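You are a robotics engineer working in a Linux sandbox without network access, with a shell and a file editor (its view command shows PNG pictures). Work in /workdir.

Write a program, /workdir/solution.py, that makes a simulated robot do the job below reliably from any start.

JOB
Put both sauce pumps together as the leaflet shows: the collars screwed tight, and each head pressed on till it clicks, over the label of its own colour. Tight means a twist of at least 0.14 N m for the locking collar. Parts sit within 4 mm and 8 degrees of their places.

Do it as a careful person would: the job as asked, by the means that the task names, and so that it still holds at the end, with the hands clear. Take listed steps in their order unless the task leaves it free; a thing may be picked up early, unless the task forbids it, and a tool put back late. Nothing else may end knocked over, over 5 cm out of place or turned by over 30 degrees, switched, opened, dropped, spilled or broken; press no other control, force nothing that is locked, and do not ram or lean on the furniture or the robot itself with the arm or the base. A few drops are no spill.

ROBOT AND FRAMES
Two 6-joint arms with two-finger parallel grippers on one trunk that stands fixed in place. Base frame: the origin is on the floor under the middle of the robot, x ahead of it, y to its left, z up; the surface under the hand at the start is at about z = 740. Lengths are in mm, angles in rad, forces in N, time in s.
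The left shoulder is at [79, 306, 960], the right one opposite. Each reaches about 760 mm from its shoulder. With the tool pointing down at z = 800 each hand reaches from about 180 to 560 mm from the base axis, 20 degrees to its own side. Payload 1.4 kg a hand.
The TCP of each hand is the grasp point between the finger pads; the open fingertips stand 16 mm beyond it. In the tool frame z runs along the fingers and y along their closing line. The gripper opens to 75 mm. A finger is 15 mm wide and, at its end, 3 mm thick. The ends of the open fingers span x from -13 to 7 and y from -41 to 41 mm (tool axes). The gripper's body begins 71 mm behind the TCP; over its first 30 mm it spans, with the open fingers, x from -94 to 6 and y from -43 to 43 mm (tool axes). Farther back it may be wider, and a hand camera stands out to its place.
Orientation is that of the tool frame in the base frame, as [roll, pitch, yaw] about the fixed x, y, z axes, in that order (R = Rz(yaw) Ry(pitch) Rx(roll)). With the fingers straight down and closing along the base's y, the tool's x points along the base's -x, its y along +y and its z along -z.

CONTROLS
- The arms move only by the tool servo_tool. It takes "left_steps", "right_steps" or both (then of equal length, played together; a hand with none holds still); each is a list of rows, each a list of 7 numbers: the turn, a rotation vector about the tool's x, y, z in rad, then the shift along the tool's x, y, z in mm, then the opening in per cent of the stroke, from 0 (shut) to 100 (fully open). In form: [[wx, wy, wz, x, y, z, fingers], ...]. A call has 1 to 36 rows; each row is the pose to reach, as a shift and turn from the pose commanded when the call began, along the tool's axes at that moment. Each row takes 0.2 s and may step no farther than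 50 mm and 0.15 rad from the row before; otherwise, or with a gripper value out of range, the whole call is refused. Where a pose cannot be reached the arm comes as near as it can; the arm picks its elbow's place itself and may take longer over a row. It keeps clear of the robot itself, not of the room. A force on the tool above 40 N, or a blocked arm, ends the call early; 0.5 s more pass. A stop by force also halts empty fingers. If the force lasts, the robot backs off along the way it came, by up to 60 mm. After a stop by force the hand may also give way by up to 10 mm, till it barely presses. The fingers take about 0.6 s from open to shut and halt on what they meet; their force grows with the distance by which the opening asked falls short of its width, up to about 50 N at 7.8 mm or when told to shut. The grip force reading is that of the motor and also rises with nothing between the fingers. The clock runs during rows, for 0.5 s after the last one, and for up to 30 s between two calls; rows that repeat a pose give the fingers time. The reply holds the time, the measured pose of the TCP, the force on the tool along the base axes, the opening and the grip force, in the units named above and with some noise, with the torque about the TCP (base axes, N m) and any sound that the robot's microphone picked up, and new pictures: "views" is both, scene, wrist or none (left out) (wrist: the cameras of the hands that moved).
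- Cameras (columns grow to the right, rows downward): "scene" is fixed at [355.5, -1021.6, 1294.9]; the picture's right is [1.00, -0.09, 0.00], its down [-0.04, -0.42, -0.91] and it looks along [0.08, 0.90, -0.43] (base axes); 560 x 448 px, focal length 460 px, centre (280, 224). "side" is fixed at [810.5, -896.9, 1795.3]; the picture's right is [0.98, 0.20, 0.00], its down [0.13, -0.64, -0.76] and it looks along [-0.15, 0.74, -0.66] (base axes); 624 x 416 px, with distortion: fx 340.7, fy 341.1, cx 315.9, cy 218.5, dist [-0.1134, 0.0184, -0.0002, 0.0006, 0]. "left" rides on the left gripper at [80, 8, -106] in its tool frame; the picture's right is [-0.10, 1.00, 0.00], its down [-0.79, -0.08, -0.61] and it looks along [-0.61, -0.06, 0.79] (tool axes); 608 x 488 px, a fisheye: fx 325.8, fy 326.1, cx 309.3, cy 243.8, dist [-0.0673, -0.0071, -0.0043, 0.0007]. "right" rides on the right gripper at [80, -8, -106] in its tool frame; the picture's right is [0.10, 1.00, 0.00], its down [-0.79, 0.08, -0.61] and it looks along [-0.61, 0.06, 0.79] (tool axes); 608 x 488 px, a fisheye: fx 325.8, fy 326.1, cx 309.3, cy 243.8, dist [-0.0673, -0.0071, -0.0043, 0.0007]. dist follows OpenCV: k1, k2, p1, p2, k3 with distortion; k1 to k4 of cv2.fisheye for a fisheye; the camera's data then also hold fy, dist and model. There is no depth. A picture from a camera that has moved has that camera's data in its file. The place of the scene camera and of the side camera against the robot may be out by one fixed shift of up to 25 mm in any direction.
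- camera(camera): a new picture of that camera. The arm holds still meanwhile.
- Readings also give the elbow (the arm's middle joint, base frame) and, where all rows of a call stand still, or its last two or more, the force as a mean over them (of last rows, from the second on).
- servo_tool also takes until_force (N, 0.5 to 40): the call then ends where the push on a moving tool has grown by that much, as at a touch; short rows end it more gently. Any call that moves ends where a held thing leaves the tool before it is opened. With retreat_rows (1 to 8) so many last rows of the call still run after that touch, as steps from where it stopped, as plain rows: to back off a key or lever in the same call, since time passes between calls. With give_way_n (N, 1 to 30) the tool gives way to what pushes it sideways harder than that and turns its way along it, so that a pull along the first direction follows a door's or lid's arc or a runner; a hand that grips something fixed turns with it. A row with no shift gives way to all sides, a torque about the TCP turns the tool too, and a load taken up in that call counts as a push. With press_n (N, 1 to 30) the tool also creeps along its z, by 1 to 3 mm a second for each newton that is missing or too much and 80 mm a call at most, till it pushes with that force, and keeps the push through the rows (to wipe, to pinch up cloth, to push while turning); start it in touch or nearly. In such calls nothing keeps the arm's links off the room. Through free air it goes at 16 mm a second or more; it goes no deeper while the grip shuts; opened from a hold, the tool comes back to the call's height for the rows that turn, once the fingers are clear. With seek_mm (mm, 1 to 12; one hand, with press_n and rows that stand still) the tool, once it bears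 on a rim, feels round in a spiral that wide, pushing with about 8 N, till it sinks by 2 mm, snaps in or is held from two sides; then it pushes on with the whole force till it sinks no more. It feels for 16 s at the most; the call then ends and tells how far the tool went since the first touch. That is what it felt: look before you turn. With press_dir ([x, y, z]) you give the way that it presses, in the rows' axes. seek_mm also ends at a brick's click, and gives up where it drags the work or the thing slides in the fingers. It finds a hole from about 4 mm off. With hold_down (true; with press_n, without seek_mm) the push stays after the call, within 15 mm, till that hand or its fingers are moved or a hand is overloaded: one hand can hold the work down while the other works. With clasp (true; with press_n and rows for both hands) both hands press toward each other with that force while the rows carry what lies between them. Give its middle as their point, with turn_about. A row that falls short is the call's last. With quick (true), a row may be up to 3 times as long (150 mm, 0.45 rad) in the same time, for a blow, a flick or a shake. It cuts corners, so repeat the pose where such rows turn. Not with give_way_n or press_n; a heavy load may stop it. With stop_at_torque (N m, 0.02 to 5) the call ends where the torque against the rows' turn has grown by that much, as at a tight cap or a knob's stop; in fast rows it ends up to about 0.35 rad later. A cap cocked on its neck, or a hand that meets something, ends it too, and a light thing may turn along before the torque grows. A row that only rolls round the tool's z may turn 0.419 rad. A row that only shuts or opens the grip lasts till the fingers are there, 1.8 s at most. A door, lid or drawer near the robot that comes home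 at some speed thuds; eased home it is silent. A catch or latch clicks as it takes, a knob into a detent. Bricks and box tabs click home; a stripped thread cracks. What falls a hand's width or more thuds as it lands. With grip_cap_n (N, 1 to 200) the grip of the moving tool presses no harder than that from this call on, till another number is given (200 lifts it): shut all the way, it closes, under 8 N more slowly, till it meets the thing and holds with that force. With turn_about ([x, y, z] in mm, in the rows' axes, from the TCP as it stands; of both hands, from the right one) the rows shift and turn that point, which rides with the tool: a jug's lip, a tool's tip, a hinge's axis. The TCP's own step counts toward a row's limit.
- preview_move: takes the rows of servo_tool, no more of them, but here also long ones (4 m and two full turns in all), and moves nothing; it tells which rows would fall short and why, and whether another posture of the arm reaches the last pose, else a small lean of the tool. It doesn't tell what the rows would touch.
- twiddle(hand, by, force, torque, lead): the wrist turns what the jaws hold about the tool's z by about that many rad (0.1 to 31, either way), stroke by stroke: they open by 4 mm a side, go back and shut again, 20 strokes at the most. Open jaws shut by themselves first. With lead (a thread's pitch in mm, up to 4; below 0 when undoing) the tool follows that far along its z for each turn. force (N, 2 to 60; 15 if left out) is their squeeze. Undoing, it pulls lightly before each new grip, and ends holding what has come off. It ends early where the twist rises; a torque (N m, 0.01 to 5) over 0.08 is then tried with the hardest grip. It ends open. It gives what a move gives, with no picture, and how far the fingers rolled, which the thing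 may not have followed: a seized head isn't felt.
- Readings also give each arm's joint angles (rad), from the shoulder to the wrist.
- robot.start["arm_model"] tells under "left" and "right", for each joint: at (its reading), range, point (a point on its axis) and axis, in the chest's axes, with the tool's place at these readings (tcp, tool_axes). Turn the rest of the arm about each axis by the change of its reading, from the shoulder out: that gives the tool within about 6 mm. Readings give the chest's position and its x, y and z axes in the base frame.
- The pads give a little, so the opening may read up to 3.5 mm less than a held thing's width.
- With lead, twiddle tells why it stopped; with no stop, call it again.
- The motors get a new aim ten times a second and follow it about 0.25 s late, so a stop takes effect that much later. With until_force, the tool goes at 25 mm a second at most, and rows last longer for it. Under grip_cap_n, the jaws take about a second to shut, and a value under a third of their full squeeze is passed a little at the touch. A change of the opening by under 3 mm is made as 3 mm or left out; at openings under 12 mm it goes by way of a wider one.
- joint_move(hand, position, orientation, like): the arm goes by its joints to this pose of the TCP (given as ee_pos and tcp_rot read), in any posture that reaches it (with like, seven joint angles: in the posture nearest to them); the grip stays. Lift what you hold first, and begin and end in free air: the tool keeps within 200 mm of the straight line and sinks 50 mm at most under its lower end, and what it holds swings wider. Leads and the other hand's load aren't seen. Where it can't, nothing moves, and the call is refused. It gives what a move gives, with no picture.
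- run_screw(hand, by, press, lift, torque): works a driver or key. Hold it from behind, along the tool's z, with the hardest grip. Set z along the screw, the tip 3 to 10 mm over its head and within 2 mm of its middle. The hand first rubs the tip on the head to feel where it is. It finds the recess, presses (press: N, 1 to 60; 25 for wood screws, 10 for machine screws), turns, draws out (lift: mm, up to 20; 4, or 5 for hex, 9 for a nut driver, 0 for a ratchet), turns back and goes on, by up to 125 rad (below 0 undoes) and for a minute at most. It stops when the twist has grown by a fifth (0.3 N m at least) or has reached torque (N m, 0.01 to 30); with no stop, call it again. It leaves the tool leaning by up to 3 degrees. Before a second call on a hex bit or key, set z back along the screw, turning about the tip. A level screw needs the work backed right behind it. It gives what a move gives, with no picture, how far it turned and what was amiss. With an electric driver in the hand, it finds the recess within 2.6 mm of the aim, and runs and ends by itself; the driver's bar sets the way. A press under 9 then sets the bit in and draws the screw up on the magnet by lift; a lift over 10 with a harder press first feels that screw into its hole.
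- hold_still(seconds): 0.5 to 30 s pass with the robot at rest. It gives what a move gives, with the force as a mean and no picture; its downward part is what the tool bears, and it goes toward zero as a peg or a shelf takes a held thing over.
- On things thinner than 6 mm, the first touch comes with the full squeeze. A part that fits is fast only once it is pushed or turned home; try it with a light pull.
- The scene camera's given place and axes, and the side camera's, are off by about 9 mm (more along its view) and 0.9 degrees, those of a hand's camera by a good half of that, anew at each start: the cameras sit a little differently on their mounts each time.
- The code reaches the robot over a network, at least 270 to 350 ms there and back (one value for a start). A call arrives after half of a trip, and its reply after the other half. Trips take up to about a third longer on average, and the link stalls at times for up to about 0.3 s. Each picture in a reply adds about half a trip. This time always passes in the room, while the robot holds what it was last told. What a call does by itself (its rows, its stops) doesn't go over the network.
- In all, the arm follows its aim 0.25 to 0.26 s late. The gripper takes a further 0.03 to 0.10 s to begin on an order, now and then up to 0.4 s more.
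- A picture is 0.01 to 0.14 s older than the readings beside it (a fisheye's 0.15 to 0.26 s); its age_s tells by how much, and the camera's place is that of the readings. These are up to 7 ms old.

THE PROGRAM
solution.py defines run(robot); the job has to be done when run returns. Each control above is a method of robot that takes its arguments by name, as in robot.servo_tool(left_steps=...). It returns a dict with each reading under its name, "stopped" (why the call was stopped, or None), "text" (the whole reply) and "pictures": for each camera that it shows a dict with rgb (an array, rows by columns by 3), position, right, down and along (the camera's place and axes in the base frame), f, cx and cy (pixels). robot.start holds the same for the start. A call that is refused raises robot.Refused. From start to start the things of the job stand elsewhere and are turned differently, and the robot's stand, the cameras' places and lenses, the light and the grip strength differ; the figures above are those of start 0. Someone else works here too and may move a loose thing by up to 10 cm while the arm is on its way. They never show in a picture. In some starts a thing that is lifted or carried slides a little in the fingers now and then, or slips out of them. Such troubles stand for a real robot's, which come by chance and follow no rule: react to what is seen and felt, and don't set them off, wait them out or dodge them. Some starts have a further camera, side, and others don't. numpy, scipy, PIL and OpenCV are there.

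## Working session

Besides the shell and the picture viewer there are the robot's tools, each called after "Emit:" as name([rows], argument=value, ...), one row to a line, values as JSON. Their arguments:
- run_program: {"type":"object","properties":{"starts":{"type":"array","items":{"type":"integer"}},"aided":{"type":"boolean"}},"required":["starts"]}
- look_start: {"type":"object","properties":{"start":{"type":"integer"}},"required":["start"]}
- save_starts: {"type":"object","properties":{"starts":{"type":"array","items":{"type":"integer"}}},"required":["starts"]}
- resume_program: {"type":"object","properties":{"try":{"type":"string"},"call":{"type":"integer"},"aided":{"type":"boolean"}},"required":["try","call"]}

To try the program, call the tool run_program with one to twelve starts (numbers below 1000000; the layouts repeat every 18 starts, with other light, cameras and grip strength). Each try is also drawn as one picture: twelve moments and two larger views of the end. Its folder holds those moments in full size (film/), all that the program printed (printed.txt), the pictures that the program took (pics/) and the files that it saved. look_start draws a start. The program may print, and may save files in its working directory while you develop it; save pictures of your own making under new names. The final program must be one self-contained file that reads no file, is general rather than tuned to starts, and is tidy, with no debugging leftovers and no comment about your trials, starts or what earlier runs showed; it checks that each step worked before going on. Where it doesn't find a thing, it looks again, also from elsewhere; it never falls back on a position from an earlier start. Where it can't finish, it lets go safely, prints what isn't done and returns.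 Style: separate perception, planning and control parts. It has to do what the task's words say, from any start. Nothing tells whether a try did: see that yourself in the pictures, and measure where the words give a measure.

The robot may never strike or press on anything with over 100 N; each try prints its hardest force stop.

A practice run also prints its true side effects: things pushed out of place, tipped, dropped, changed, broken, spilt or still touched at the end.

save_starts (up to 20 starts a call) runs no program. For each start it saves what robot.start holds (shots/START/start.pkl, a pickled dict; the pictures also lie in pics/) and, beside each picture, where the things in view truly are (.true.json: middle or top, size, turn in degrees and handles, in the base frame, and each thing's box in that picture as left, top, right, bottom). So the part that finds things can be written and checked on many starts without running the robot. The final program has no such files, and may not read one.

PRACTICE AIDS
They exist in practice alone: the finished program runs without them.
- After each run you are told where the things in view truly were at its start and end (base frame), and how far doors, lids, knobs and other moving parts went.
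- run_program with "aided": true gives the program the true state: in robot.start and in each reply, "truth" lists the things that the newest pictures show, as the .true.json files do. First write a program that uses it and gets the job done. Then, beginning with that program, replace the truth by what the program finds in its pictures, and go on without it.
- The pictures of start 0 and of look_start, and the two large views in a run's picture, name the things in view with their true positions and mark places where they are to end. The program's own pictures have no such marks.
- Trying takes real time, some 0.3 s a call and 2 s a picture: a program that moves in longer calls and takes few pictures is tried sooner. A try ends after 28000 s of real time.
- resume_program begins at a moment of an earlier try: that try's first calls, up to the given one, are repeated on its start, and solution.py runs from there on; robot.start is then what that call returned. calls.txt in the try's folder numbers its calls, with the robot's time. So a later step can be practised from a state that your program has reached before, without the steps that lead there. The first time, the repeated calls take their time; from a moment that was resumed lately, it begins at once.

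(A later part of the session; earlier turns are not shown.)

View /workdir/v/a.jpg

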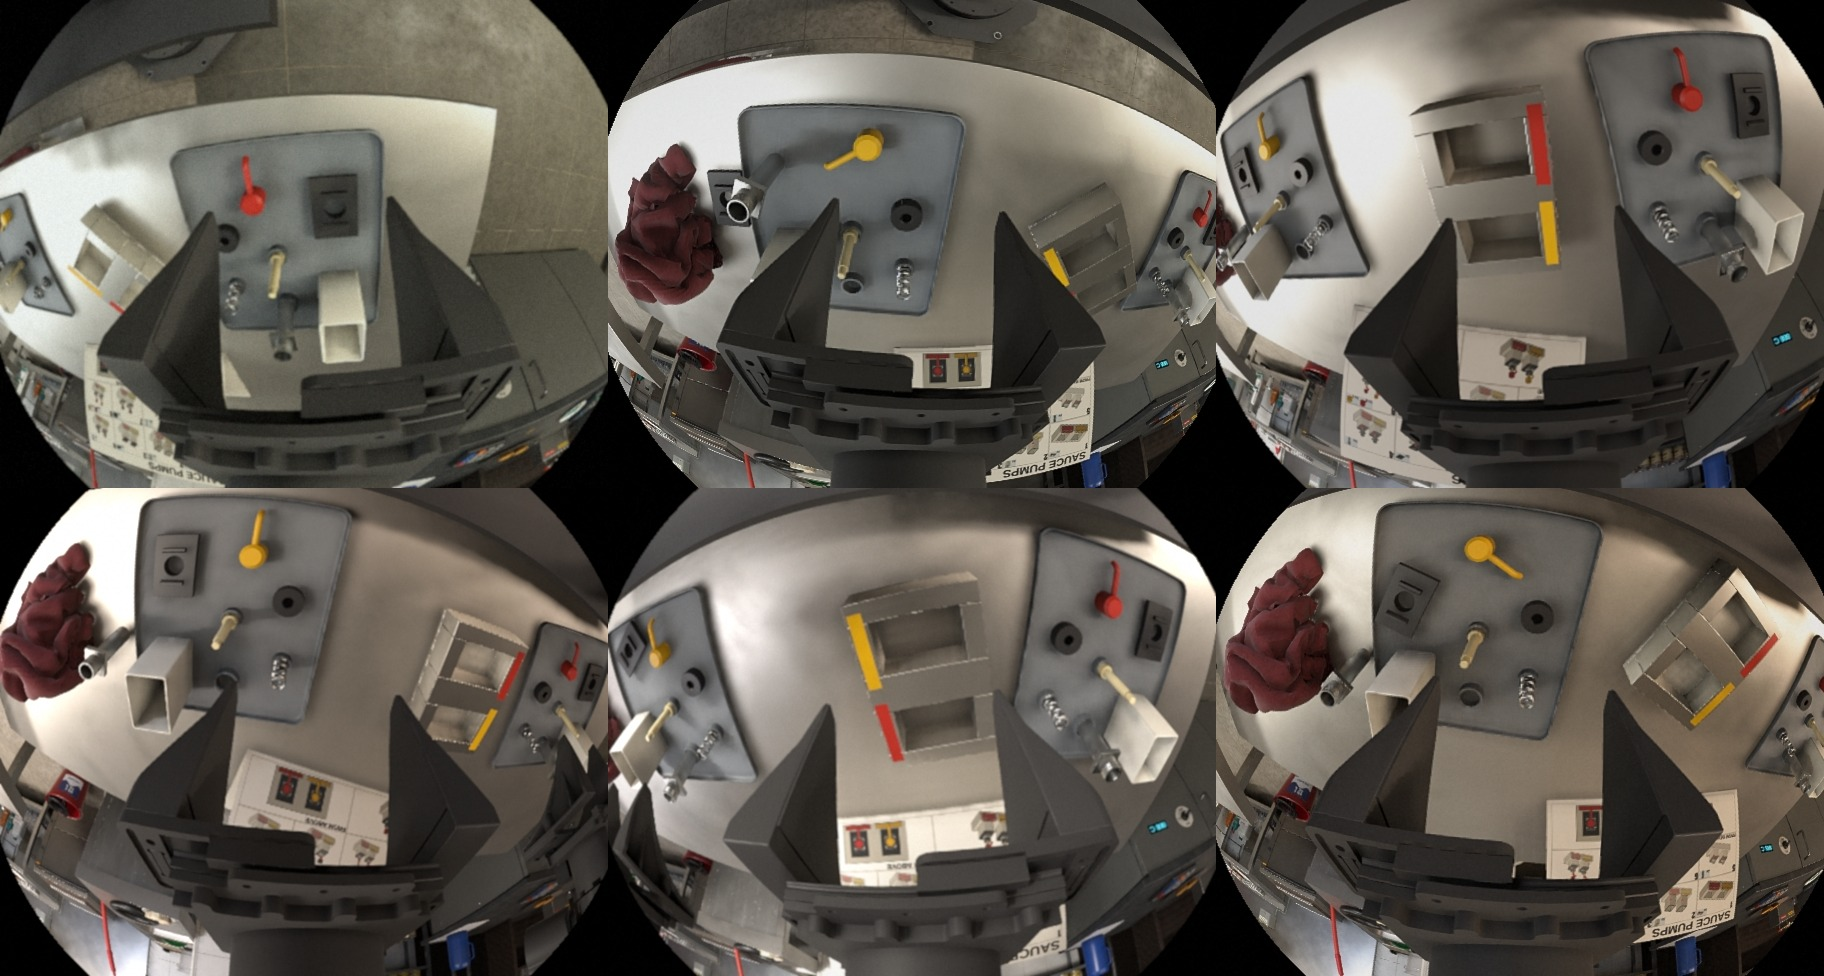

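```bash
cd /workdir; mkdir -p dev; cat > dev/base.py <<'E'
import numpy as np, cv2, pickle
from scipy.spatial.transform import Rotation as Rot
def rpy(r): return Rot.from_euler('xyz',r).as_matrix()
def rv(v): return Rot.from_rotvec(v).as_matrix()
def Rz(a): return rv([0,0,a])
def Ry(a): return rv([0,a,0])
def Rx(a): return rv([a,0,0])
DOWN=np.diag([-1.,1,-1])
class Arm:
    def __init__(s,robot,side):
        s.r=robot; s.side=side; s.last=robot.start
        s.cp,s.cR=s.pose(); s.grip=100
    def pose(s):
        return np.array(s.last[s.side+'_ee_pos']),rpy(s.last[s.side+'_tcp_rot'])
    def go(s,p,R,grip=None,step=35,rstep=0.12,hold=1,**kw):
        if grip is not None: s.grip=grip
        p=np.array(p,float)
        d=s.cR.T@(p-s.cp); w=Rot.from_matrix(s.cR.T@R).as_rotvec()
        n=int(max(1,np.ceil(np.linalg.norm(d)/step),np.ceil(np.linalg.norm(w)/rstep)))
        rows=[list(w*k/n)+list(d*k/n)+[s.grip] for k in range(1,n+1)]
        rows+=[rows[-1]]*hold
        s.last=s.r.servo_tool(**{s.side+'_steps':[[float(x) for x in r] for r in rows]},**kw)
        s.cp,s.cR=p,R
        mp,mR=s.pose()
        print(s.side,'cmd',p.round(1),'err',(mp-p).round(1),np.degrees(Rot.from_matrix(mR@R.T).as_rotvec()).round(1),s.last[s.side+'_ft_force'],s.last['stopped'])
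        return s.last
E
cat dev/base.py > solution.py; cat >> solution.py <<'E'
def run(robot):
    a=Arm(robot,'right')
    a.go([310,-150,1020],DOWN)
    for p,pit in [([420,-80,1030],-0.7),([500,-40,1050],-0.9),([540,-40,1030],-0.9),([540,-120,1030],-0.9),([540,30,1030],-0.9),([540,-40,980],-0.9),([540,-100,960],-0.9)]:
        r=a.go(p,Ry(pit)@DOWN,hold=3,views='both')
    print(r['text'])
    print(r.keys(), r['pictures'].keys())
    import os; print(os.getcwd(), os.listdir('.'))
E
```

```text
(no output)
```

Emit:
run_program(starts=[0], aided=true)

```text
start 0: the program ran to its end; ended at 19 s after 8 calls; force stops 0; side effects: none; picture: runs/002_start0/film.png
truly, at the start (base frame, mm): sauce pump stand middle [361.0, -27.0, 765.0], turned -18.0 degrees; sauce jar middle [498.0, 384.0, 796.0], turned -98.0 degrees; jar lid middle [350.0, 403.0, 754.0], turned -98.0 degrees; pump barrel middle [502.0, 300.0, 799.0], turned -98.0 degrees; pump spring middle [453.0, 233.0, 774.0], turned -98.0 degrees; pump piston middle [408.0, 313.0, 788.0], turned -98.0 degrees; sauce jar middle [506.0, -378.0, 796.0], turned 88.0 degrees; jar lid middle [336.0, -351.0, 754.0], turned 16.0 degrees; pump barrel middle [299.0, -495.0, 795.0], turned 175.0 degrees; pump spring middle [463.0, -240.0, 774.0], turned -90.0 degrees; pump piston middle [408.0, -313.0, 788.0], turned -90.0 degrees; locking collar middle [364.0, 250.0, 752.0], turned -8.0 degrees; yellow pump head middle [384.0, -502.0, 754.0], turned 60.0 degrees; locking collar middle [373.0, -245.0, 752.0], turned 0.0 degrees; red pump head middle [295.0, 310.0, 758.0], turned -98.0 degrees; left sauce pump tray middle [405.0, 326.0, 749.0], turned -98.0 degrees
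truly, at the end (base frame, mm): sauce pump stand middle [361.0, -27.0, 765.0], turned -18.0 degrees; sauce jar middle [498.0, 384.0, 796.0], turned -98.0 degrees; jar lid middle [350.0, 403.0, 754.0], turned -98.0 degrees; pump barrel middle [502.0, 300.0, 799.0], turned -98.0 degrees; pump spring middle [453.0, 233.0, 774.0], turned -98.0 degrees; pump piston middle [408.0, 313.0, 788.0], turned -98.0 degrees; sauce jar middle [506.0, -378.0, 796.0], turned 88.0 degrees; jar lid middle [336.0, -351.0, 754.0], turned 16.0 degrees; pump barrel middle [299.0, -495.0, 795.0], turned 175.0 degrees; pump spring middle [463.0, -240.0, 774.0], turned -90.0 degrees; pump piston middle [408.0, -313.0, 788.0], turned -90.0 degrees; locking collar middle [364.0, 250.0, 752.0], turned -8.0 degrees; yellow pump head middle [384.0, -502.0, 754.0], turned 60.0 degrees; locking collar middle [373.0, -245.0, 752.0], turned 0.0 degrees; red pump head middle [295.0, 310.0, 758.0], turned -98.0 degrees; left sauce pump tray middle [405.0, 326.0, 749.0], turned -98.0 degrees
right cmd [ 310. -150. 1020.] err [-0.9 -2.2  0.7] [ 1.  -0.8  1.2] [-2.0, -0.9, -1.2] None
right cmd [ 420.  -80. 1030.] err [ 0.1  0.3 -5.7] [-0.3  2.   0.3] [1.8, 1.2, 1.8] None
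right cmd [ 500.  -40. 1050.] err [-8.  -5.8 -2.8] [ 0.5  1.4 -0.3] [-2.1, -1.6, -2.4] None
right cmd [ 540.  -40. 1030.] err [-9.7 -6.1 -1.2] [-0.7  0.7 -1.1] [-2.5, -1.5, -1.1] None
right cmd [ 540. -120. 1030.] err [-1.   0.5 -7.7] [-0.8  1.2 -1.5] [3.0, 1.2, 1.0] None
right cmd [ 540.   30. 1030.] err [-3.4  2.3  7.1] [ 0.9 -0.5  1.4] [-2.8, -3.8, -2.8] None
right cmd [540. -40. 980.] err [ -1.1  -3.2 -15.8] [-1.4  1.8 -1.4] [2.3, 2.0, 0.3] None
right cmd [ 540. -100.  960.] err [  0.6  -4.9 -14.2] [-1.1  1.8 -1.5] [3.8, 2.1, 1.1] None
time: 18.2
left_ee_pos: [300.4, 388.5, 973.8]
left_tcp_rot: [3.14, -0.03, -3.13]
left_ft_force: [-0.3, 0.1, 0.8]
left_mean force: [0.14, 0.19, 0.06]
left_moment: [-0.02, 0.01, -0.03]
left_grip_width: 75.0
left_grasp_force: 0.0
left_joint angles: [-0.298, 0.126, 0.0, 1.723, 1.323, 1.58, -0.286]
left_elbow: [110.9, 316.1, 1221.9]
right_ee_pos: [540.6, -104.9, 945.8]
right_tcp_rot: [-3.112, 0.868, 3.138]
right_ft_force: [3.8, 2.1, 1.1]
right_mean force: [3.09, 1.67, 0.0]
right_moment: [-0.03, -0.01, -0.02]
right_grip_width: 75.0
right_grasp_force: 0.0
right_joint angles: [0.483, 0.445, 0.0, 1.604, 0.295, 1.963, 0.333]
right_elbow: [178.1, -238.0, 1197.9]
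right joints allow a turn about the tool's z of: [1.745, -2.443]
chest position: [0.2, 0.1, 960.1]
chest axes: [[1.0, 0.0, 0.0], [0.0, 1.0, 0.0], [0.0, 0.0, 1.0]]
dict_keys(['stopped', 'text', 'time', 'left_ee_pos', 'left_tcp_rot', 'left_ft_force', 'left_mean force', 'left_moment', 'left_grip_width', 'left_grasp_force', 'left_joint angles', 'left_elbow', 'right_ee_pos', 'right_tcp_rot', 'right_ft_force', 'right_mean force', 'right_moment', 'right_grip_width', 'right_grasp_force', 'right_joint angles', 'right_elbow', "right joints allow a turn about the tool's z of", 'chest position', 'chest axes', 'truth', 'pictures']) dict_keys(['scene', 'right'])
/workdir/runs/002_start0 ['.link', 'solution.py', 'printed.txt', 'pics']
```

```bash
cd /workdir; ls runs/002_start0 runs/002_start0/pics; cat runs/002_start0/calls.txt; python3 - <<'E'
import cv2,numpy as np,glob
f=sorted(glob.glob('runs/002_start0/pics/*right.png'))
ims=[cv2.imread(x) for x in f[-6:]]
cv2.imwrite(f'v/a.jpg',np.vstack([np.hstack(ims[r*3:r*3+3]) for r in range(2)]),[1,92])
E
```

```text
runs/002_start0:
calls.txt
film
film.png
pics
printed.txt
solution.py

runs/002_start0/pics:
000_left.json
000_left.png
000_right.json
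000_right.png
000_scene.json
000_scene.png
000_side.json
000_side.png
002_right.json
002_right.png
002_scene.json
002_scene.png
003_right.json
003_right.png
003_scene.json
003_scene.png
004_right.json
004_right.png
004_scene.json
004_scene.png
005_right.json
005_right.png
005_scene.json
005_scene.png
006_right.json
006_right.png
006_scene.json
006_scene.png
007_right.json
007_right.png
007_scene.json
007_scene.png
008_right.json
008_right.png
008_scene.json
008_scene.png
1 1.6 s servo_tool
2 4.3 s servo_tool
3 6.6 s servo_tool
4 8.7 s servo_tool
5 11.1 s servo_tool
6 13.8 s servo_tool
7 16.1 s servo_tool
8 18.2 s servo_tool
```

View /workdir/v/a.jpg

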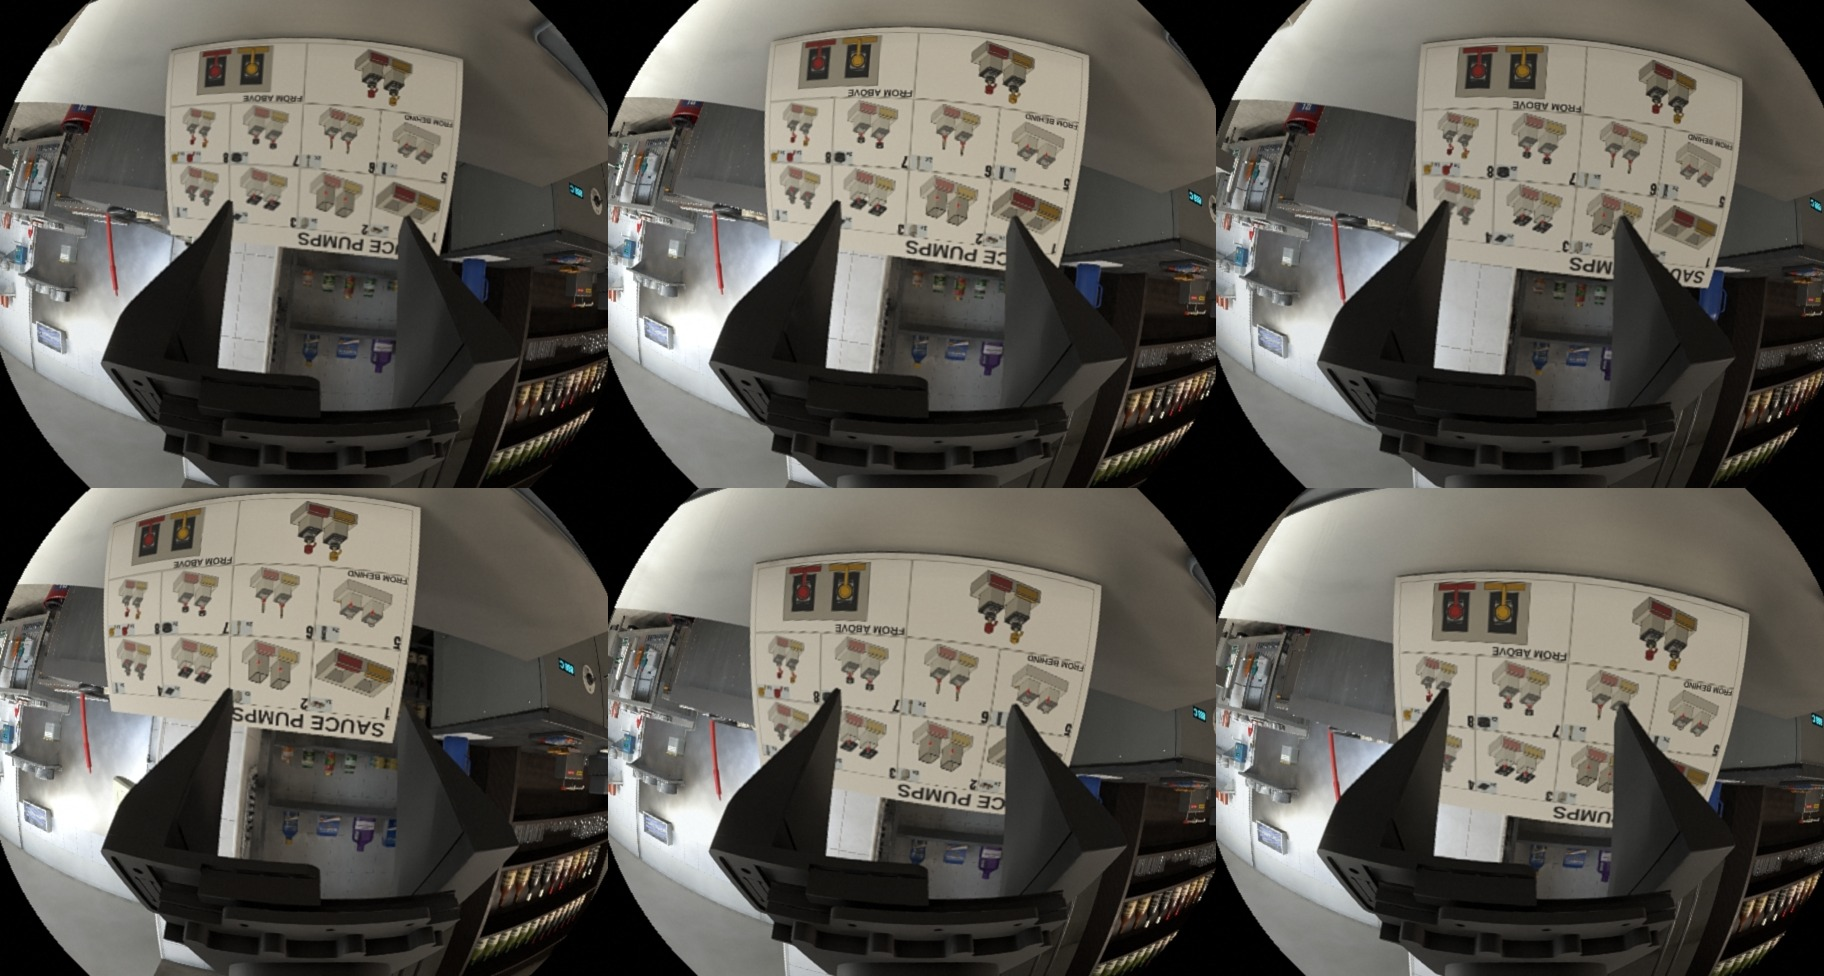

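```bash
cd /workdir; cat > dev/cam.py <<'E'
import numpy as np, cv2, json
def load(path):
    c=json.load(open(path.replace('.png','.json')))
    c['rgb']=cv2.imread(path)[:,:,::-1].copy()
    return c
def axes(c): return np.array([c['right'],c['down'],c['along']]).T
def ray(c,uv):
    uv=np.atleast_2d(uv).astype(float)
    x=(uv[:,0]-c['cx'])/c['f']; y=(uv[:,1]-c['cy'])/c.get('fy',c['f'])
    if c.get('model')=='fisheye':
        rd=np.hypot(x,y)+1e-12; t=rd.copy(); k=c['dist']
        for _ in range(12): t=rd/(1+k[0]*t**2+k[1]*t**4+k[2]*t**6+k[3]*t**8)
        d=np.c_[np.sin(t)*x/rd,np.sin(t)*y/rd,np.cos(t)]
    else: d=np.c_[x,y,np.ones_like(x)]
    return d@axes(c).T
def proj(c,P):
    q=(np.asarray(P,float)-c['position'])@axes(c)
    if c.get('model')=='fisheye':
        r=np.hypot(q[...,0],q[...,1])+1e-12; t=np.arctan2(r,q[...,2]);k=c['dist']
        s=t*(1+k[0]*t**2+k[1]*t**4+k[2]*t**6+k[3]*t**8)/r
    else:
        s=1/q[...,2]
        if 'dist' in c:
            r2=(q[...,0]**2+q[...,1]**2)*s*s; s=s*(1+c['dist'][0]*r2+c['dist'][1]*r2*r2)
    return np.stack([c['cx']+c['f']*q[...,0]*s,c['cy']+c.get('fy',c['f'])*q[...,1]*s],-1)
def onz(c,uv,z):
    d=ray(c,uv); p=np.array(c['position']); return p+d*((z-p[2])/d[:,2:3])
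def tri(cs,uvs):
    A=np.zeros((3,3));b=np.zeros(3)
    for c,uv in zip(cs,uvs):
        d=ray(c,uv)[0];d/=np.linalg.norm(d);M=np.eye(3)-np.outer(d,d);A+=M;b+=M@c['position']
    return np.linalg.solve(A,b)
E
python3 - <<'E'
import sys; sys.path.insert(0,'dev')
from cam import *
s=load('start0/pics/000_scene.png'); r=load('runs/002_start0/pics/006_right.png')
print(onz(s,[(432,312),(345,227)],742))
for a,b in [((432,312),(112,523-488)),((345,227),(420,508-488)),((520,179),(112,710-488)),((402,131),(392,742-488))]:
    print(tri([s,r],[a,b]))
E
```

```text
[[ 730.29546217 -292.16600559  742.        ]
 [ 643.66111772  113.41139116  742.        ]]
[ 742.01434185 -274.4625276   731.7373816 ]
[668.86370434 158.61318745 739.29102856]
[ 870.75935716 -263.43230126 1014.7353814 ]
[ 784.44507068  148.83573725 1021.88072535]
```

```bash
cd /workdir; cat dev/base.py > solution.py; cat >> solution.py <<'E'
def run(robot):
    a=Arm(robot,'right')
    a.go([310,-150,1020],DOWN)
    a.go([420,-80,1030],Ry(-0.7)@DOWN)
    A=np.array([738,-280,742.]);B=np.array([660,140,742.]);C=np.array([868,-263,1015.])
    u=B-A; v=C-A; n=np.cross(u,v); n/=np.linalg.norm(n)
    if n[0]>0:n=-n
    R=Rz(0.17)@Ry(-0.95)@DOWN
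    for fv,fus in [(0.76,(0.87,0.62,0.38,0.13)),(0.47,(0.13,0.38,0.62,0.87)),(0.2,(0.75,0.25))]:
      for fu in fus:
        T=A+fu*u+fv*v
        p=T+n*55+R@np.array([-25,0,0])
        r=a.go(p,R,hold=3,views='wrist')
    print(r['text'])
E
```

```text
(no output)
```

Emit:
run_program(starts=[0])

```text
start 0: the program ran to its end; ended at 27 s after 12 calls; force stops 0; side effects: none; picture: runs/003_start0/film.png
truly, at the start (base frame, mm): sauce pump stand middle [361.0, -27.0, 765.0], turned -18.0 degrees; sauce jar middle [498.0, 384.0, 796.0], turned -98.0 degrees; jar lid middle [350.0, 403.0, 754.0], turned -98.0 degrees; pump barrel middle [502.0, 300.0, 799.0], turned -98.0 degrees; pump spring middle [453.0, 233.0, 774.0], turned -98.0 degrees; pump piston middle [408.0, 313.0, 788.0], turned -98.0 degrees; sauce jar middle [506.0, -378.0, 796.0], turned 88.0 degrees; jar lid middle [336.0, -351.0, 754.0], turned 16.0 degrees; pump barrel middle [299.0, -495.0, 795.0], turned 175.0 degrees; pump spring middle [463.0, -240.0, 774.0], turned -90.0 degrees; pump piston middle [408.0, -313.0, 788.0], turned -90.0 degrees; locking collar middle [364.0, 250.0, 752.0], turned -8.0 degrees; yellow pump head middle [384.0, -502.0, 754.0], turned 60.0 degrees; locking collar middle [373.0, -245.0, 752.0], turned 0.0 degrees; red pump head middle [295.0, 310.0, 758.0], turned -98.0 degrees; left sauce pump tray middle [405.0, 326.0, 749.0], turned -98.0 degrees
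truly, at the end (base frame, mm): sauce pump stand middle [361.0, -27.0, 765.0], turned -18.0 degrees; sauce jar middle [498.0, 384.0, 796.0], turned -98.0 degrees; jar lid middle [350.0, 403.0, 754.0], turned -98.0 degrees; pump barrel middle [502.0, 300.0, 799.0], turned -98.0 degrees; pump spring middle [453.0, 233.0, 774.0], turned -98.0 degrees; pump piston middle [408.0, 313.0, 788.0], turned -98.0 degrees; sauce jar middle [506.0, -378.0, 796.0], turned 88.0 degrees; jar lid middle [336.0, -351.0, 754.0], turned 16.0 degrees; pump barrel middle [299.0, -495.0, 795.0], turned 175.0 degrees; pump spring middle [463.0, -240.0, 774.0], turned -90.0 degrees; pump piston middle [408.0, -313.0, 788.0], turned -90.0 degrees; locking collar middle [364.0, 250.0, 752.0], turned -8.0 degrees; yellow pump head middle [384.0, -502.0, 754.0], turned 60.0 degrees; locking collar middle [373.0, -245.0, 752.0], turned 0.0 degrees; red pump head middle [295.0, 310.0, 758.0], turned -98.0 degrees; right sauce pump tray middle [403.0, -325.0, 749.0], turned -90.0 degrees
right cmd [ 310. -150. 1020.] err [-1.1 -1.4  0.7] [ 1.  -0.9  1. ] [-1.9, -0.9, -1.2] None
right cmd [ 420.  -80. 1030.] err [-1.   0.6 -6.3] [-0.3  2.5  0.5] [3.1, 1.3, 1.3] None
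right cmd [734.5  91.7 993.6] err [-145.6  -82.2   28.3] [ 2.1  4.7 -5.6] [-1.8, -1.9, -0.7] None
right cmd [754.  -13.3 993.6] err [-160.6  -87.7   -0.8] [-1.7  9.  -6. ] [3.6, 1.9, 0.4] None
right cmd [ 772.7 -114.1  993.6] err [-170.4  -87.3   -0.2] [-1.2  9.3 -6.1] [3.1, 1.1, 0.2] None
right cmd [ 792.2 -219.1  993.6] err [-181.9  -89.4   -0.7] [-0.6  9.1 -6.1] [-0.5, 0.3, -0.2] None
right cmd [ 754.5 -224.   914.4] err [-189.   -83.8    6.9] [-0.6  9.3 -5.6] [2.8, 0.5, 0.3] None
right cmd [ 735.  -119.   914.4] err [-181.2  -82.     6. ] [-1.1  9.2 -3.2] [2.0, 0.8, -0.6] None
right cmd [716.3 -18.2 914.4] err [-170.7  -80.5   27.6] [ 0.1  6.  -3. ] [-2.9, -1.1, -1.0] None
right cmd [696.8  86.8 914.4] err [-163.6  -79.3   31.9] [ 0.3  6.2 -3.1] [-3.3, -2.5, -1.0] None
right cmd [671.1  31.8 840.7] err [-177.2  -80.4   13.8] [-1.6  8.6 -5.4] [1.0, 1.8, -0.6] None
right cmd [ 710.1 -178.2  840.7] err [-194.6  -84.    14.2] [-0.8  9.1 -6. ] [2.6, 0.9, 0.4] None
time: 27.1
left_ee_pos: [300.4, 388.5, 973.8]
left_tcp_rot: [3.14, -0.03, -3.13]
left_ft_force: [0.3, 0.8, -0.5]
left_mean force: [0.17, 0.32, 0.12]
left_moment: [0.01, 0.01, 0.0]
left_grip_width: 75.0
left_grasp_force: 0.2
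left_joint angles: [-0.298, 0.126, 0.0, 1.723, 1.323, 1.58, -0.286]
left_elbow: [110.9, 316.1, 1221.9]
right_ee_pos: [515.5, -262.2, 854.9]
right_tcp_rot: [3.134, 0.791, -3.082]
right_ft_force: [2.6, 0.9, 0.4]
right_mean force: [2.64, 0.21, -0.71]
right_moment: [-0.02, 0.0, -0.05]
right_grip_width: 75.0
right_grasp_force: 0.1
right_joint angles: [0.086, 0.368, 0.0, 2.084, -0.101, 1.583, 0.019]
right_elbow: [175.0, -289.8, 1206.0]
right joints allow a turn about the tool's z of: [2.094, -2.094]
chest position: [0.2, 0.1, 960.1]
chest axes: [[1.0, 0.0, 0.0], [0.0, 1.0, 0.0], [0.0, 0.0, 1.0]]
```

```bash
cd /workdir; cat >> dev/base.py <<'E'
    def to(s,p,R,**kw):
        s.cp,s.cR=s.pose()
        return s.go(p,R,**kw)
E
cat dev/base.py > solution.py; cat >> solution.py <<'E'
def run(robot):
    A=np.array([738,-280,742.]);B=np.array([660,140,742.]);C=np.array([868,-263,1015.])
    u=B-A; v=C-A; n=np.cross(u,v); n/=np.linalg.norm(n)
    if n[0]>0:n=-n
    for side,sg,fus in (('right',-1,(0.13,0.38)),('left',1,(0.87,0.62))):
      a=Arm(robot,side)
      a.to([350,250*sg,1020],DOWN)
      a.to([480,200*sg,1030],Ry(-0.7)@DOWN)
      R=Rz(-0.1*sg)@Ry(-1.0)@DOWN
      for fv in (0.76,0.47,0.2):
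        for fu in fus:
          T=A+fu*u+fv*v
          p=T+n*70+R@np.array([-10,0,0])
          r=a.to(p,R,hold=3,views='wrist')
      a.to([480,200*sg,1030],Ry(-0.7)@DOWN)
      a.to([350,350*sg,1020],DOWN)
    print(r['text'])
E
```

```text
(no output)
```

Emit:
run_program(starts=[0], aided=true)

```text
start 0: the program ran to its end; ended at 44 s after 20 calls; force stops 0; side effects: none; picture: runs/004_start0/film.png
truly, at the start (base frame, mm): sauce pump stand middle [361.0, -27.0, 765.0], turned -18.0 degrees; sauce jar middle [498.0, 384.0, 796.0], turned -98.0 degrees; jar lid middle [350.0, 403.0, 754.0], turned -98.0 degrees; pump barrel middle [502.0, 300.0, 799.0], turned -98.0 degrees; pump spring middle [453.0, 233.0, 774.0], turned -98.0 degrees; pump piston middle [408.0, 313.0, 788.0], turned -98.0 degrees; sauce jar middle [506.0, -378.0, 796.0], turned 88.0 degrees; jar lid middle [336.0, -351.0, 754.0], turned 16.0 degrees; pump barrel middle [299.0, -495.0, 795.0], turned 175.0 degrees; pump spring middle [463.0, -240.0, 774.0], turned -90.0 degrees; pump piston middle [408.0, -313.0, 788.0], turned -90.0 degrees; locking collar middle [364.0, 250.0, 752.0], turned -8.0 degrees; yellow pump head middle [384.0, -502.0, 754.0], turned 60.0 degrees; locking collar middle [373.0, -245.0, 752.0], turned 0.0 degrees; red pump head middle [295.0, 310.0, 758.0], turned -98.0 degrees; left sauce pump tray middle [405.0, 326.0, 749.0], turned -98.0 degrees
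truly, at the end (base frame, mm): sauce pump stand middle [361.0, -27.0, 765.0], turned -18.0 degrees; sauce jar middle [498.0, 384.0, 796.0], turned -98.0 degrees; jar lid middle [350.0, 403.0, 754.0], turned -98.0 degrees; pump barrel middle [502.0, 300.0, 799.0], turned -98.0 degrees; pump spring middle [453.0, 233.0, 774.0], turned -98.0 degrees; pump piston middle [408.0, 313.0, 788.0], turned -98.0 degrees; sauce jar middle [506.0, -378.0, 796.0], turned 88.0 degrees; jar lid middle [336.0, -351.0, 754.0], turned 16.0 degrees; pump barrel middle [299.0, -495.0, 795.0], turned 175.0 degrees; pump spring middle [463.0, -240.0, 774.0], turned -90.0 degrees; pump piston middle [408.0, -313.0, 788.0], turned -90.0 degrees; locking collar middle [364.0, 250.0, 752.0], turned -8.0 degrees; yellow pump head middle [384.0, -502.0, 754.0], turned 60.0 degrees; locking collar middle [373.0, -245.0, 752.0], turned 0.0 degrees; red pump head middle [295.0, 310.0, 758.0], turned -98.0 degrees; left sauce pump tray middle [405.0, 326.0, 749.0], turned -98.0 degrees
, 1.2] None
right cmd [ 770.  -223.5  988.2] err [-52.1  -0.8  37.7] [ 0.2 -1.  -3. ] [-1.6, -0.6, -0.2] None
right cmd [ 750.5 -118.5  988.2] err [ -33.6 -101.2   37.3] [ 0.2 -0.9 -2.7] [-0.9, 0.0, 0.0] None
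right cmd [ 732.3 -228.4  909. ] err [ -8.4   7.8 -16.7] [-0.4  2.8 -0. ] [2.6, 1.1, 0.3] None
right cmd [ 712.8 -123.4  909. ] err [ -8.    1.9 -20.6] [-0.8  1.9  3.2] [0.2, -0.7, -0.3] None
right cmd [ 697.2 -233.   835.3] err [  1.4  -5.4 -10.9] [ 0.8  0.5 -3.3] [3.2, 1.0, -0.2] None
right cmd [ 677.7 -128.   835.3] err [-0.6  3.3 -0.5] [-0.9 -0.6  3. ] [3.2, 0.8, -2.4] None
right cmd [ 480. -200. 1030.] err [-3.1  8.8  1.9] [ 0.7 -0.9  0.5] [0.8, 0.1, -0.9] None
right cmd [ 350. -350. 1020.] err [-7.  -2.8  9.3] [-0.8 -2.5 -3. ] [-1.9, 1.3, -1.7] None
left cmd [ 350.  250. 1020.] err [-1.   1.8 -0.9] [-0.1 -0.8 -0.7] [-2.8, 0.1, -1.3] None
left cmd [ 480.  200. 1030.] err [-1.  -0.4 -9.4] [ 0.1  3.4 -0.1] [3.1, -0.3, 0.6] None
left cmd [712.3  86.3 988.2] err [-15.    9.   38.9] [-2.1 -3.1  0.7] [-1.3, 0.4, 0.4] None
left cmd [731.8 -18.7 988.2] err [-36.  114.8  30.5] [-1.5 -1.9  0.9] [-2.1, -0.2, 0.2] None
left cmd [674.6  81.3 909. ] err [ -6.5   7.  -37.2] [1.9 4.4 0.3] [1.8, -0.2, -0.8] None
left cmd [694.1 -23.7 909. ] err [ 1.2 23.9 42.3] [-2.  -5.5 -1.6] [-1.7, 0.8, 0.4] None
left cmd [639.5  76.7 835.3] err [-19.4  13.4 -40.4] [3.6 5.5 2.8] [3.8, -2.1, -1.1] None
left cmd [659.  -28.3 835.3] err [ 1.3 -5.9 37.9] [-2.4 -3.3 -1.9] [-2.9, 1.8, 0.1] None
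left cmd [ 480.  200. 1030.] err [ 8.2 -5.3 -7.2] [1.1 0.1 1.8] [1.1, -1.0, 0.9] None
left cmd [ 350.  350. 1020.] err [-0.1  3.6  2.3] [ 1.3 -1.2  0.5] [-2.9, -0.9, -1.8] None
time: 38.8
left_ee_pos: [660.3, -34.2, 873.2]
left_tcp_rot: [-3.07, 1.061, 3.07]
left_ft_force: [-2.9, 1.8, 0.1]
left_mean force: [-3.99, 2.46, 0.14]
left_moment: [-0.03, -0.07, -0.06]
left_grip_width: 75.0
left_grasp_force: 0.1
left_joint angles: [0.579, 1.136, 0.0, 0.836, 0.148, 1.939, 0.257]
left_elbow: [276.9, 158.0, 1071.0]
right_ee_pos: [344.2, -353.5, 1029.6]
right_tcp_rot: [-3.128, 0.049, 3.091]
right_ft_force: [-0.9, 0.5, -1.3]
right_mean force: [-1.81, 0.54, -1.28]
right_moment: [-0.05, -0.01, -0.04]
right_grip_width: 75.0
right_grasp_force: 0.1
right_joint angles: [-0.164, 0.208, 0.0, 1.388, 1.496, 1.58, -0.113]
right_elbow: [133.0, -312.1, 1218.1]
left joints allow a turn about the tool's z of: [2.269, -1.745]
chest position: [0.2, 0.1, 960.1]
chest axes: [[1.0, 0.0, 0.0], [0.0, 1.0, 0.0], [0.0, 0.0, 1.0]]
```

```bash
cd /workdir; ls runs/004_start0/pics/*.png | tr '\n' ' '; python3 - <<'E'
import cv2,numpy as np,glob
f=sorted(glob.glob('runs/004_start0/pics/*t.png'))[2:]
ims=[cv2.imread(x)[::-1,::-1][130:,40:570] for x in f]
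cv2.imwrite(f'v/a.jpg',np.vstack([np.hstack(ims[r*3:r*3+3]) for r in range(4)]),[1,92])
E
```

```text
runs/004_start0/pics/000_left.png runs/004_start0/pics/000_right.png runs/004_start0/pics/000_scene.png runs/004_start0/pics/000_side.png runs/004_start0/pics/003_right.png runs/004_start0/pics/005_right.png runs/004_start0/pics/006_right.png runs/004_start0/pics/007_right.png runs/004_start0/pics/009_right.png runs/004_start0/pics/010_right.png runs/004_start0/pics/017_left.png runs/004_start0/pics/018_left.png runs/004_start0/pics/019_left.png runs/004_start0/pics/021_left.png runs/004_start0/pics/022_left.png runs/004_start0/pics/023_left.png 
```

View /workdir/v/a.jpg

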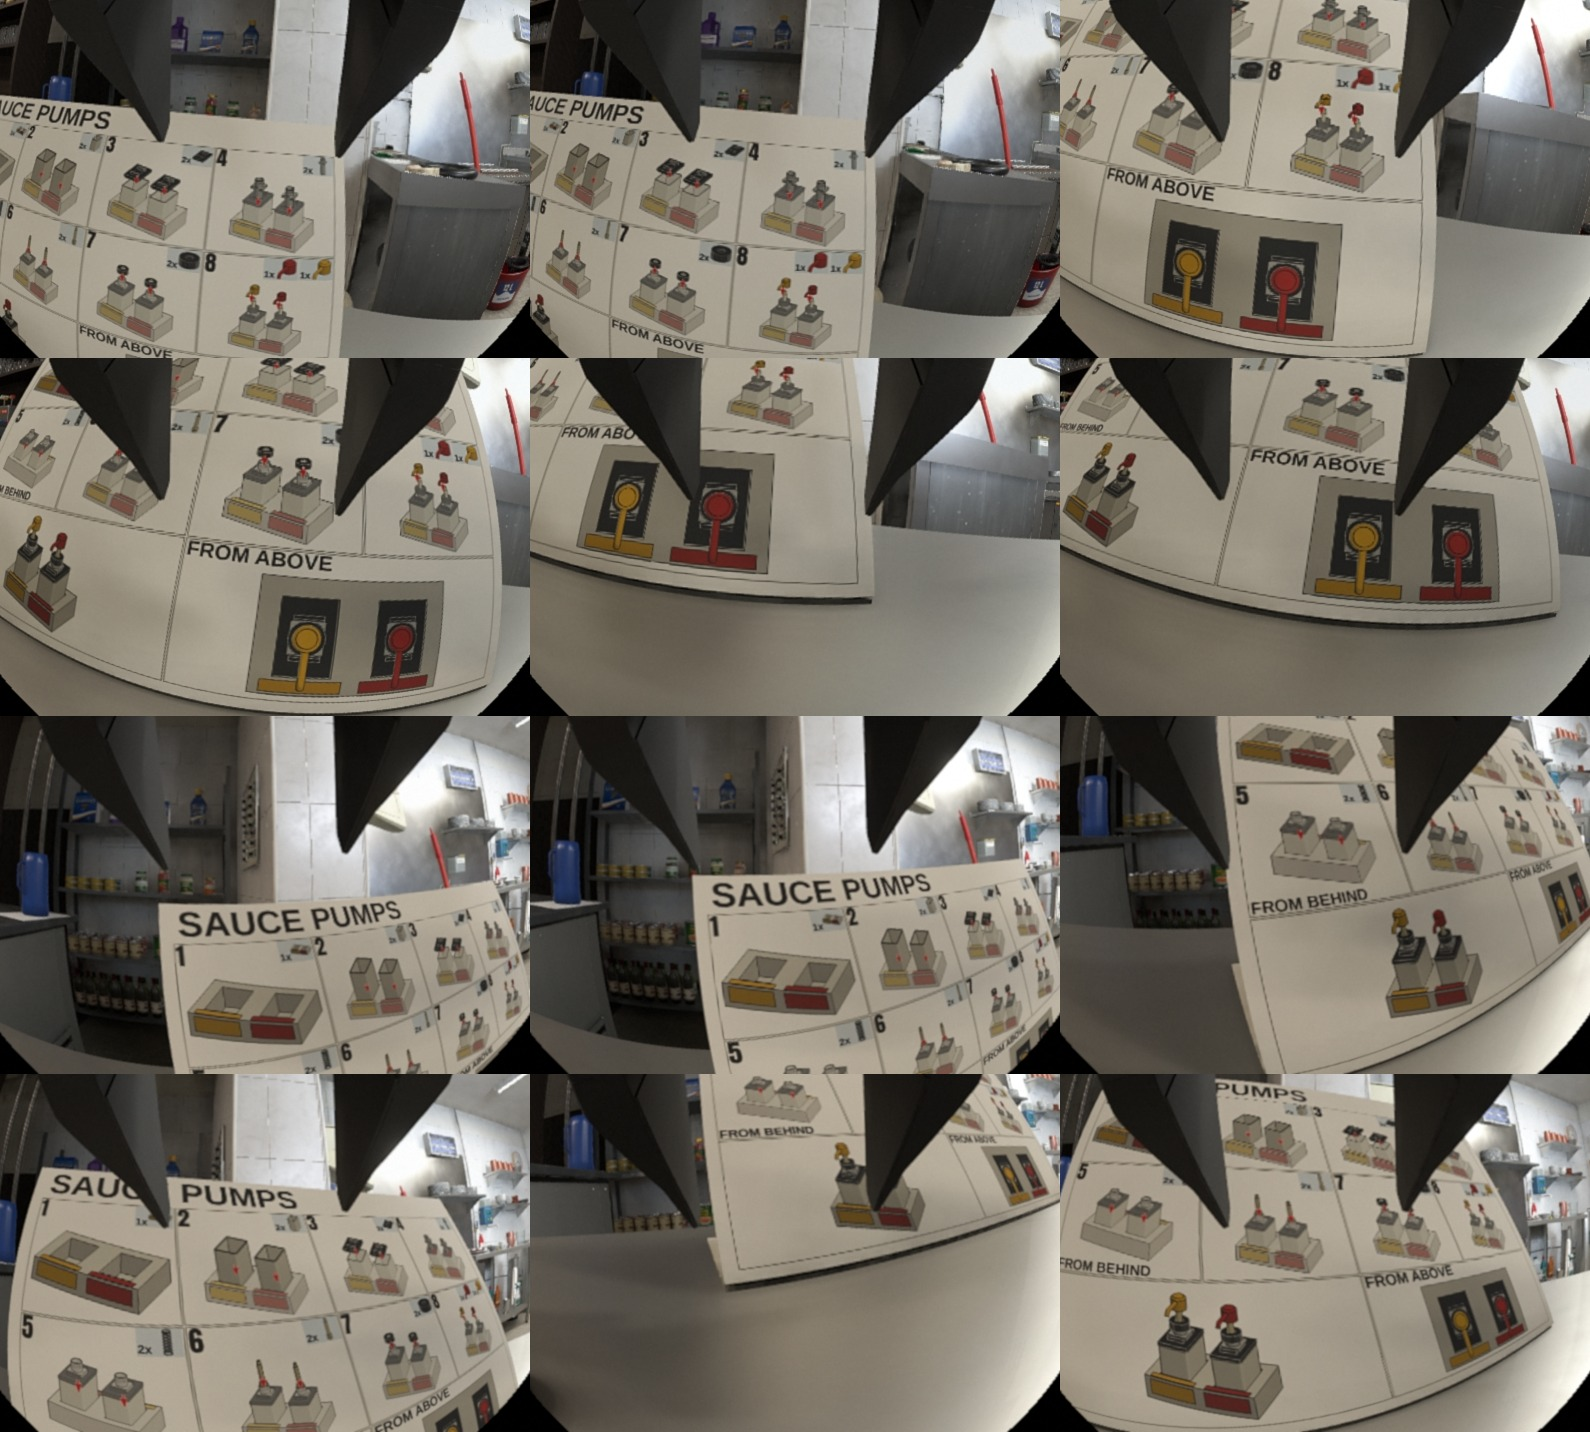

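```bash
cd /workdir; cat > dev/kin.py <<'E'
import numpy as np
from scipy.spatial.transform import Rotation as Rot
def rv(v): return Rot.from_rotvec(v).as_matrix()
IDX=[0,1,3,4,5,6]
class Kin:
    def __init__(s,m,chest=(0,0,960)):
        s.at=np.array(m['at'])[IDX]; s.pt=np.array(m['point'])[IDX]+chest; s.ax=np.array(m['axis'])[IDX]
        s.ax/=np.linalg.norm(s.ax,axis=1)[:,None]
        s.rng=np.array(m['range'])[IDX]; s.tcp=np.array(m['tcp'])+chest; s.R=np.array(m['tool_axes']).T
    def fk(s,q,full=False):
        R=np.eye(3);t=np.zeros(3);P=[];A=[]
        for i in range(6):
            P.append(R@s.pt[i]+t);A.append(R@s.ax[i])
            Ri=rv(s.ax[i]*(q[i]-s.at[i]))
            t=t+R@(s.pt[i]-Ri@s.pt[i]);R=R@Ri
        if full: return R@s.tcp+t,R@s.R,np.array(P),np.array(A)
        return R@s.tcp+t,R@s.R
E
python3 - <<'E'
import sys,pickle; sys.path.insert(0,'dev')
from kin import *
np.set_printoptions(precision=3,suppress=True,linewidth=150)
for st in (0,1,3):
  d=pickle.load(open(f'shots/{st}/start.pkl','rb'))
  for side in ('left','right'):
    k=Kin(d['arm_model'][side])
    p,R,P,A=k.fk(np.array([0,0,np.pi/2,np.pi/2,np.pi/2,0]),True)
    if st==0: print(side,p,R,P,A,sep='\n')
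    else: print(p,P[2:].ravel())
d=pickle.load(open(f'shots/0/start.pkl','rb'))
k=Kin(d['arm_model']['left']);p,R=k.fk(np.array([0.579, 1.136, 0.836, 0.148, 1.939, 0.257]));print(p,[660.3, -34.2, 873.2],Rot.from_matrix(R).as_euler('xyz'),[-3.07, 1.061, 3.07])
k=Kin(d['arm_model']['right']);p,R=k.fk(np.array([0.086, 0.368, 2.084, -0.101, 1.583, 0.019]));print(p,[515.5, -262.2, 854.9],Rot.from_matrix(R).as_euler('xyz'),[3.134, 0.791, -3.082])
for st in range(0,18,3):
  d=pickle.load(open(f'shots/{st}/start.pkl','rb'))
  for side in ('left','right'):
    c=d['pictures'][side]; R=Rot.from_euler('xyz',d[side+'_tcp_rot']).as_matrix()
    print(st,side,R.T@(c['position']-d[side+'_ee_pos']),R.T@c['along'],R.T@c['right'],c['f'],c['fy'],c['cx'],c['cy'],c['dist'])
E
```

```text
left
[ 281.007  299.945 1043.666]
[[-1.  0. -0.]
 [ 0.  1. -0.]
 [ 0. -0. -1.]]
[[  60.     300.     919.1  ]
 [  79.961  299.934  960.   ]
 [  80.019  299.958 1223.966]
 [ 324.956  299.942 1283.978]
 [ 364.516  299.942 1209.967]
 [ 325.033  300.012 1174.634]]
[[ 0.  0. -1.]
 [ 0.  1.  0.]
 [ 0.  1. -0.]
 [ 0.  1. -0.]
 [ 1. -0. -0.]
 [ 0.  0.  1.]]
right
[ 281.025 -299.943 1043.748]
[[-1. -0. -0.]
 [-0.  1.  0.]
 [-0.  0. -1.]]
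[[  60.    -300.     919.1  ]
 [  80.026 -299.97   960.   ]
 [  80.008 -300.017 1224.045]
 [ 324.978 -300.009 1283.993]
 [ 364.45  -300.002 1210.02 ]
 [ 325.031 -300.038 1174.685]]
[[ 0.  0.  1.]
 [-0.  1.  0.]
 [-0.  1.  0.]
 [-0.  1. -0.]
 [-1. -0. -0.]
 [-0.  0. -1.]]
[ 281.036  299.987 1043.706] [  80.017  299.958 1224.022  324.97   300.002 1284.022  364.45   299.993 1209.998  324.987  300.042 1174.688]
[ 280.999 -299.956 1043.743] [  80.053 -299.997 1223.956  325.036 -299.995 1283.958  364.52  -300.007 1210.035  325.005 -299.96  1174.748]
[ 280.993  300.007 1043.725] [  79.951  300.002 1223.959  324.958  300.018 1284.064  364.467  300.015 1210.001  324.977  299.958 1174.755]
[ 280.962 -300.018 1043.634] [  80.069 -300.001 1224.047  325.024 -299.956 1283.935  364.506 -300.06  1210.004  325.063 -299.995 1174.675]
[660.371 -33.564 872.76 ] [660.3, -34.2, 873.2] [-3.07   1.061  3.07 ] [-3.07, 1.061, 3.07]
[ 515.362 -261.882  855.291] [515.5, -262.2, 854.9] [ 3.135  0.791 -3.082] [3.134, 0.791, -3.082]
0 left [  79.952    6.759 -106.239] [-0.609 -0.061  0.791] [-0.099  0.995  0.   ] 325.8 326.1 309.3 243.8 [-0.067 -0.007 -0.004  0.001]
0 right [  80.948   -7.64  -104.967] [-0.609  0.06   0.791] [ 0.096  0.995 -0.001] 325.8 326.1 309.3 243.8 [-0.067 -0.007 -0.004  0.001]
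3 left [  79.626    6.916 -106.442] [-0.609 -0.058  0.791] [-0.097  0.995 -0.002] 325.8 326.1 309.3 243.8 [-0.067 -0.007 -0.004  0.001]
3 right [  80.056   -8.246 -105.468] [-0.609  0.061  0.791] [ 0.098  0.995 -0.001] 325.8 326.1 309.3 243.8 [-0.067 -0.007 -0.004  0.001]
6 left [  77.184    7.48  -104.782] [-0.609 -0.06   0.791] [-0.098  0.995 -0.   ] 325.8 326.1 309.3 243.8 [-0.067 -0.007 -0.004  0.001]
6 right [  79.459   -9.306 -105.081] [-0.608  0.059  0.791] [ 0.096  0.995 -0.001] 325.8 326.1 309.3 243.8 [-0.067 -0.007 -0.004  0.001]
9 left [  80.709    7.429 -106.337] [-0.609 -0.059  0.791] [-0.097  0.995  0.   ] 325.8 326.1 309.3 243.8 [-0.067 -0.007 -0.004  0.001]
9 right [  80.393   -6.912 -104.878] [-0.609  0.059  0.791] [ 0.096  0.995 -0.001] 325.8 326.1 309.3 243.8 [-0.067 -0.007 -0.004  0.001]
12 left [  79.339    8.268 -106.522] [-0.61 -0.06  0.79] [-0.097  0.995  0.   ] 325.8 326.1 309.3 243.8 [-0.067 -0.007 -0.004  0.001]
12 right [  78.463   -7.718 -105.203] [-0.609  0.061  0.791] [ 0.098  0.995 -0.001] 325.8 326.1 309.3 243.8 [-0.067 -0.007 -0.004  0.001]
15 left [  79.634    8.643 -106.427] [-0.609 -0.059  0.791] [-0.097  0.995 -0.   ] 325.8 326.1 309.3 243.8 [-0.067 -0.007 -0.004  0.001]
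15 right [  78.555   -7.733 -105.11 ] [-0.609  0.06   0.791] [0.099 0.995 0.001] 325.8 326.1 309.3 243.8 [-0.067 -0.007 -0.004  0.001]
```

Emit:
look_start(start=8)

```text
time: 0.0
left_ee_pos: [309.2, 120.2, 974.2]
left_tcp_rot: [-3.121, 0.0, 3.124]
left_ft_force: [0.6, 0.3, 0.1]
left_moment: [-0.02, 0.01, 0.0]
left_grip_width: 75.0
left_grasp_force: 0.1
left_joint angles: [0.543, 0.267, 0.0, 1.546, 1.319, 1.553, 0.525]
left_elbow: [137.1, 254.0, 1215.0]
right_ee_pos: [283.7, -174.3, 1024.0]
right_tcp_rot: [3.119, -0.002, -3.131]
right_ft_force: [-0.2, -1.0, 0.0]
right_moment: [-0.03, -0.02, -0.01]
right_grip_width: 75.0
right_grasp_force: 0.0
right_joint angles: [0.429, 0.096, 0.0, 1.552, 1.487, 1.55, 0.419]
right_elbow: [100.9, -281.0, 1223.0]
chest position: [0.1, 0.1, 960.1]
chest axes: [[1.0, 0.0, 0.0], [0.0, 1.0, 0.0], [0.0, 0.0, 1.0]]
pictures: runs/005_start8/pics/000_scene.png, runs/005_start8/pics/000_right.png, runs/005_start8/pics/000_left.png, runs/005_start8/pics/000_side.png
```

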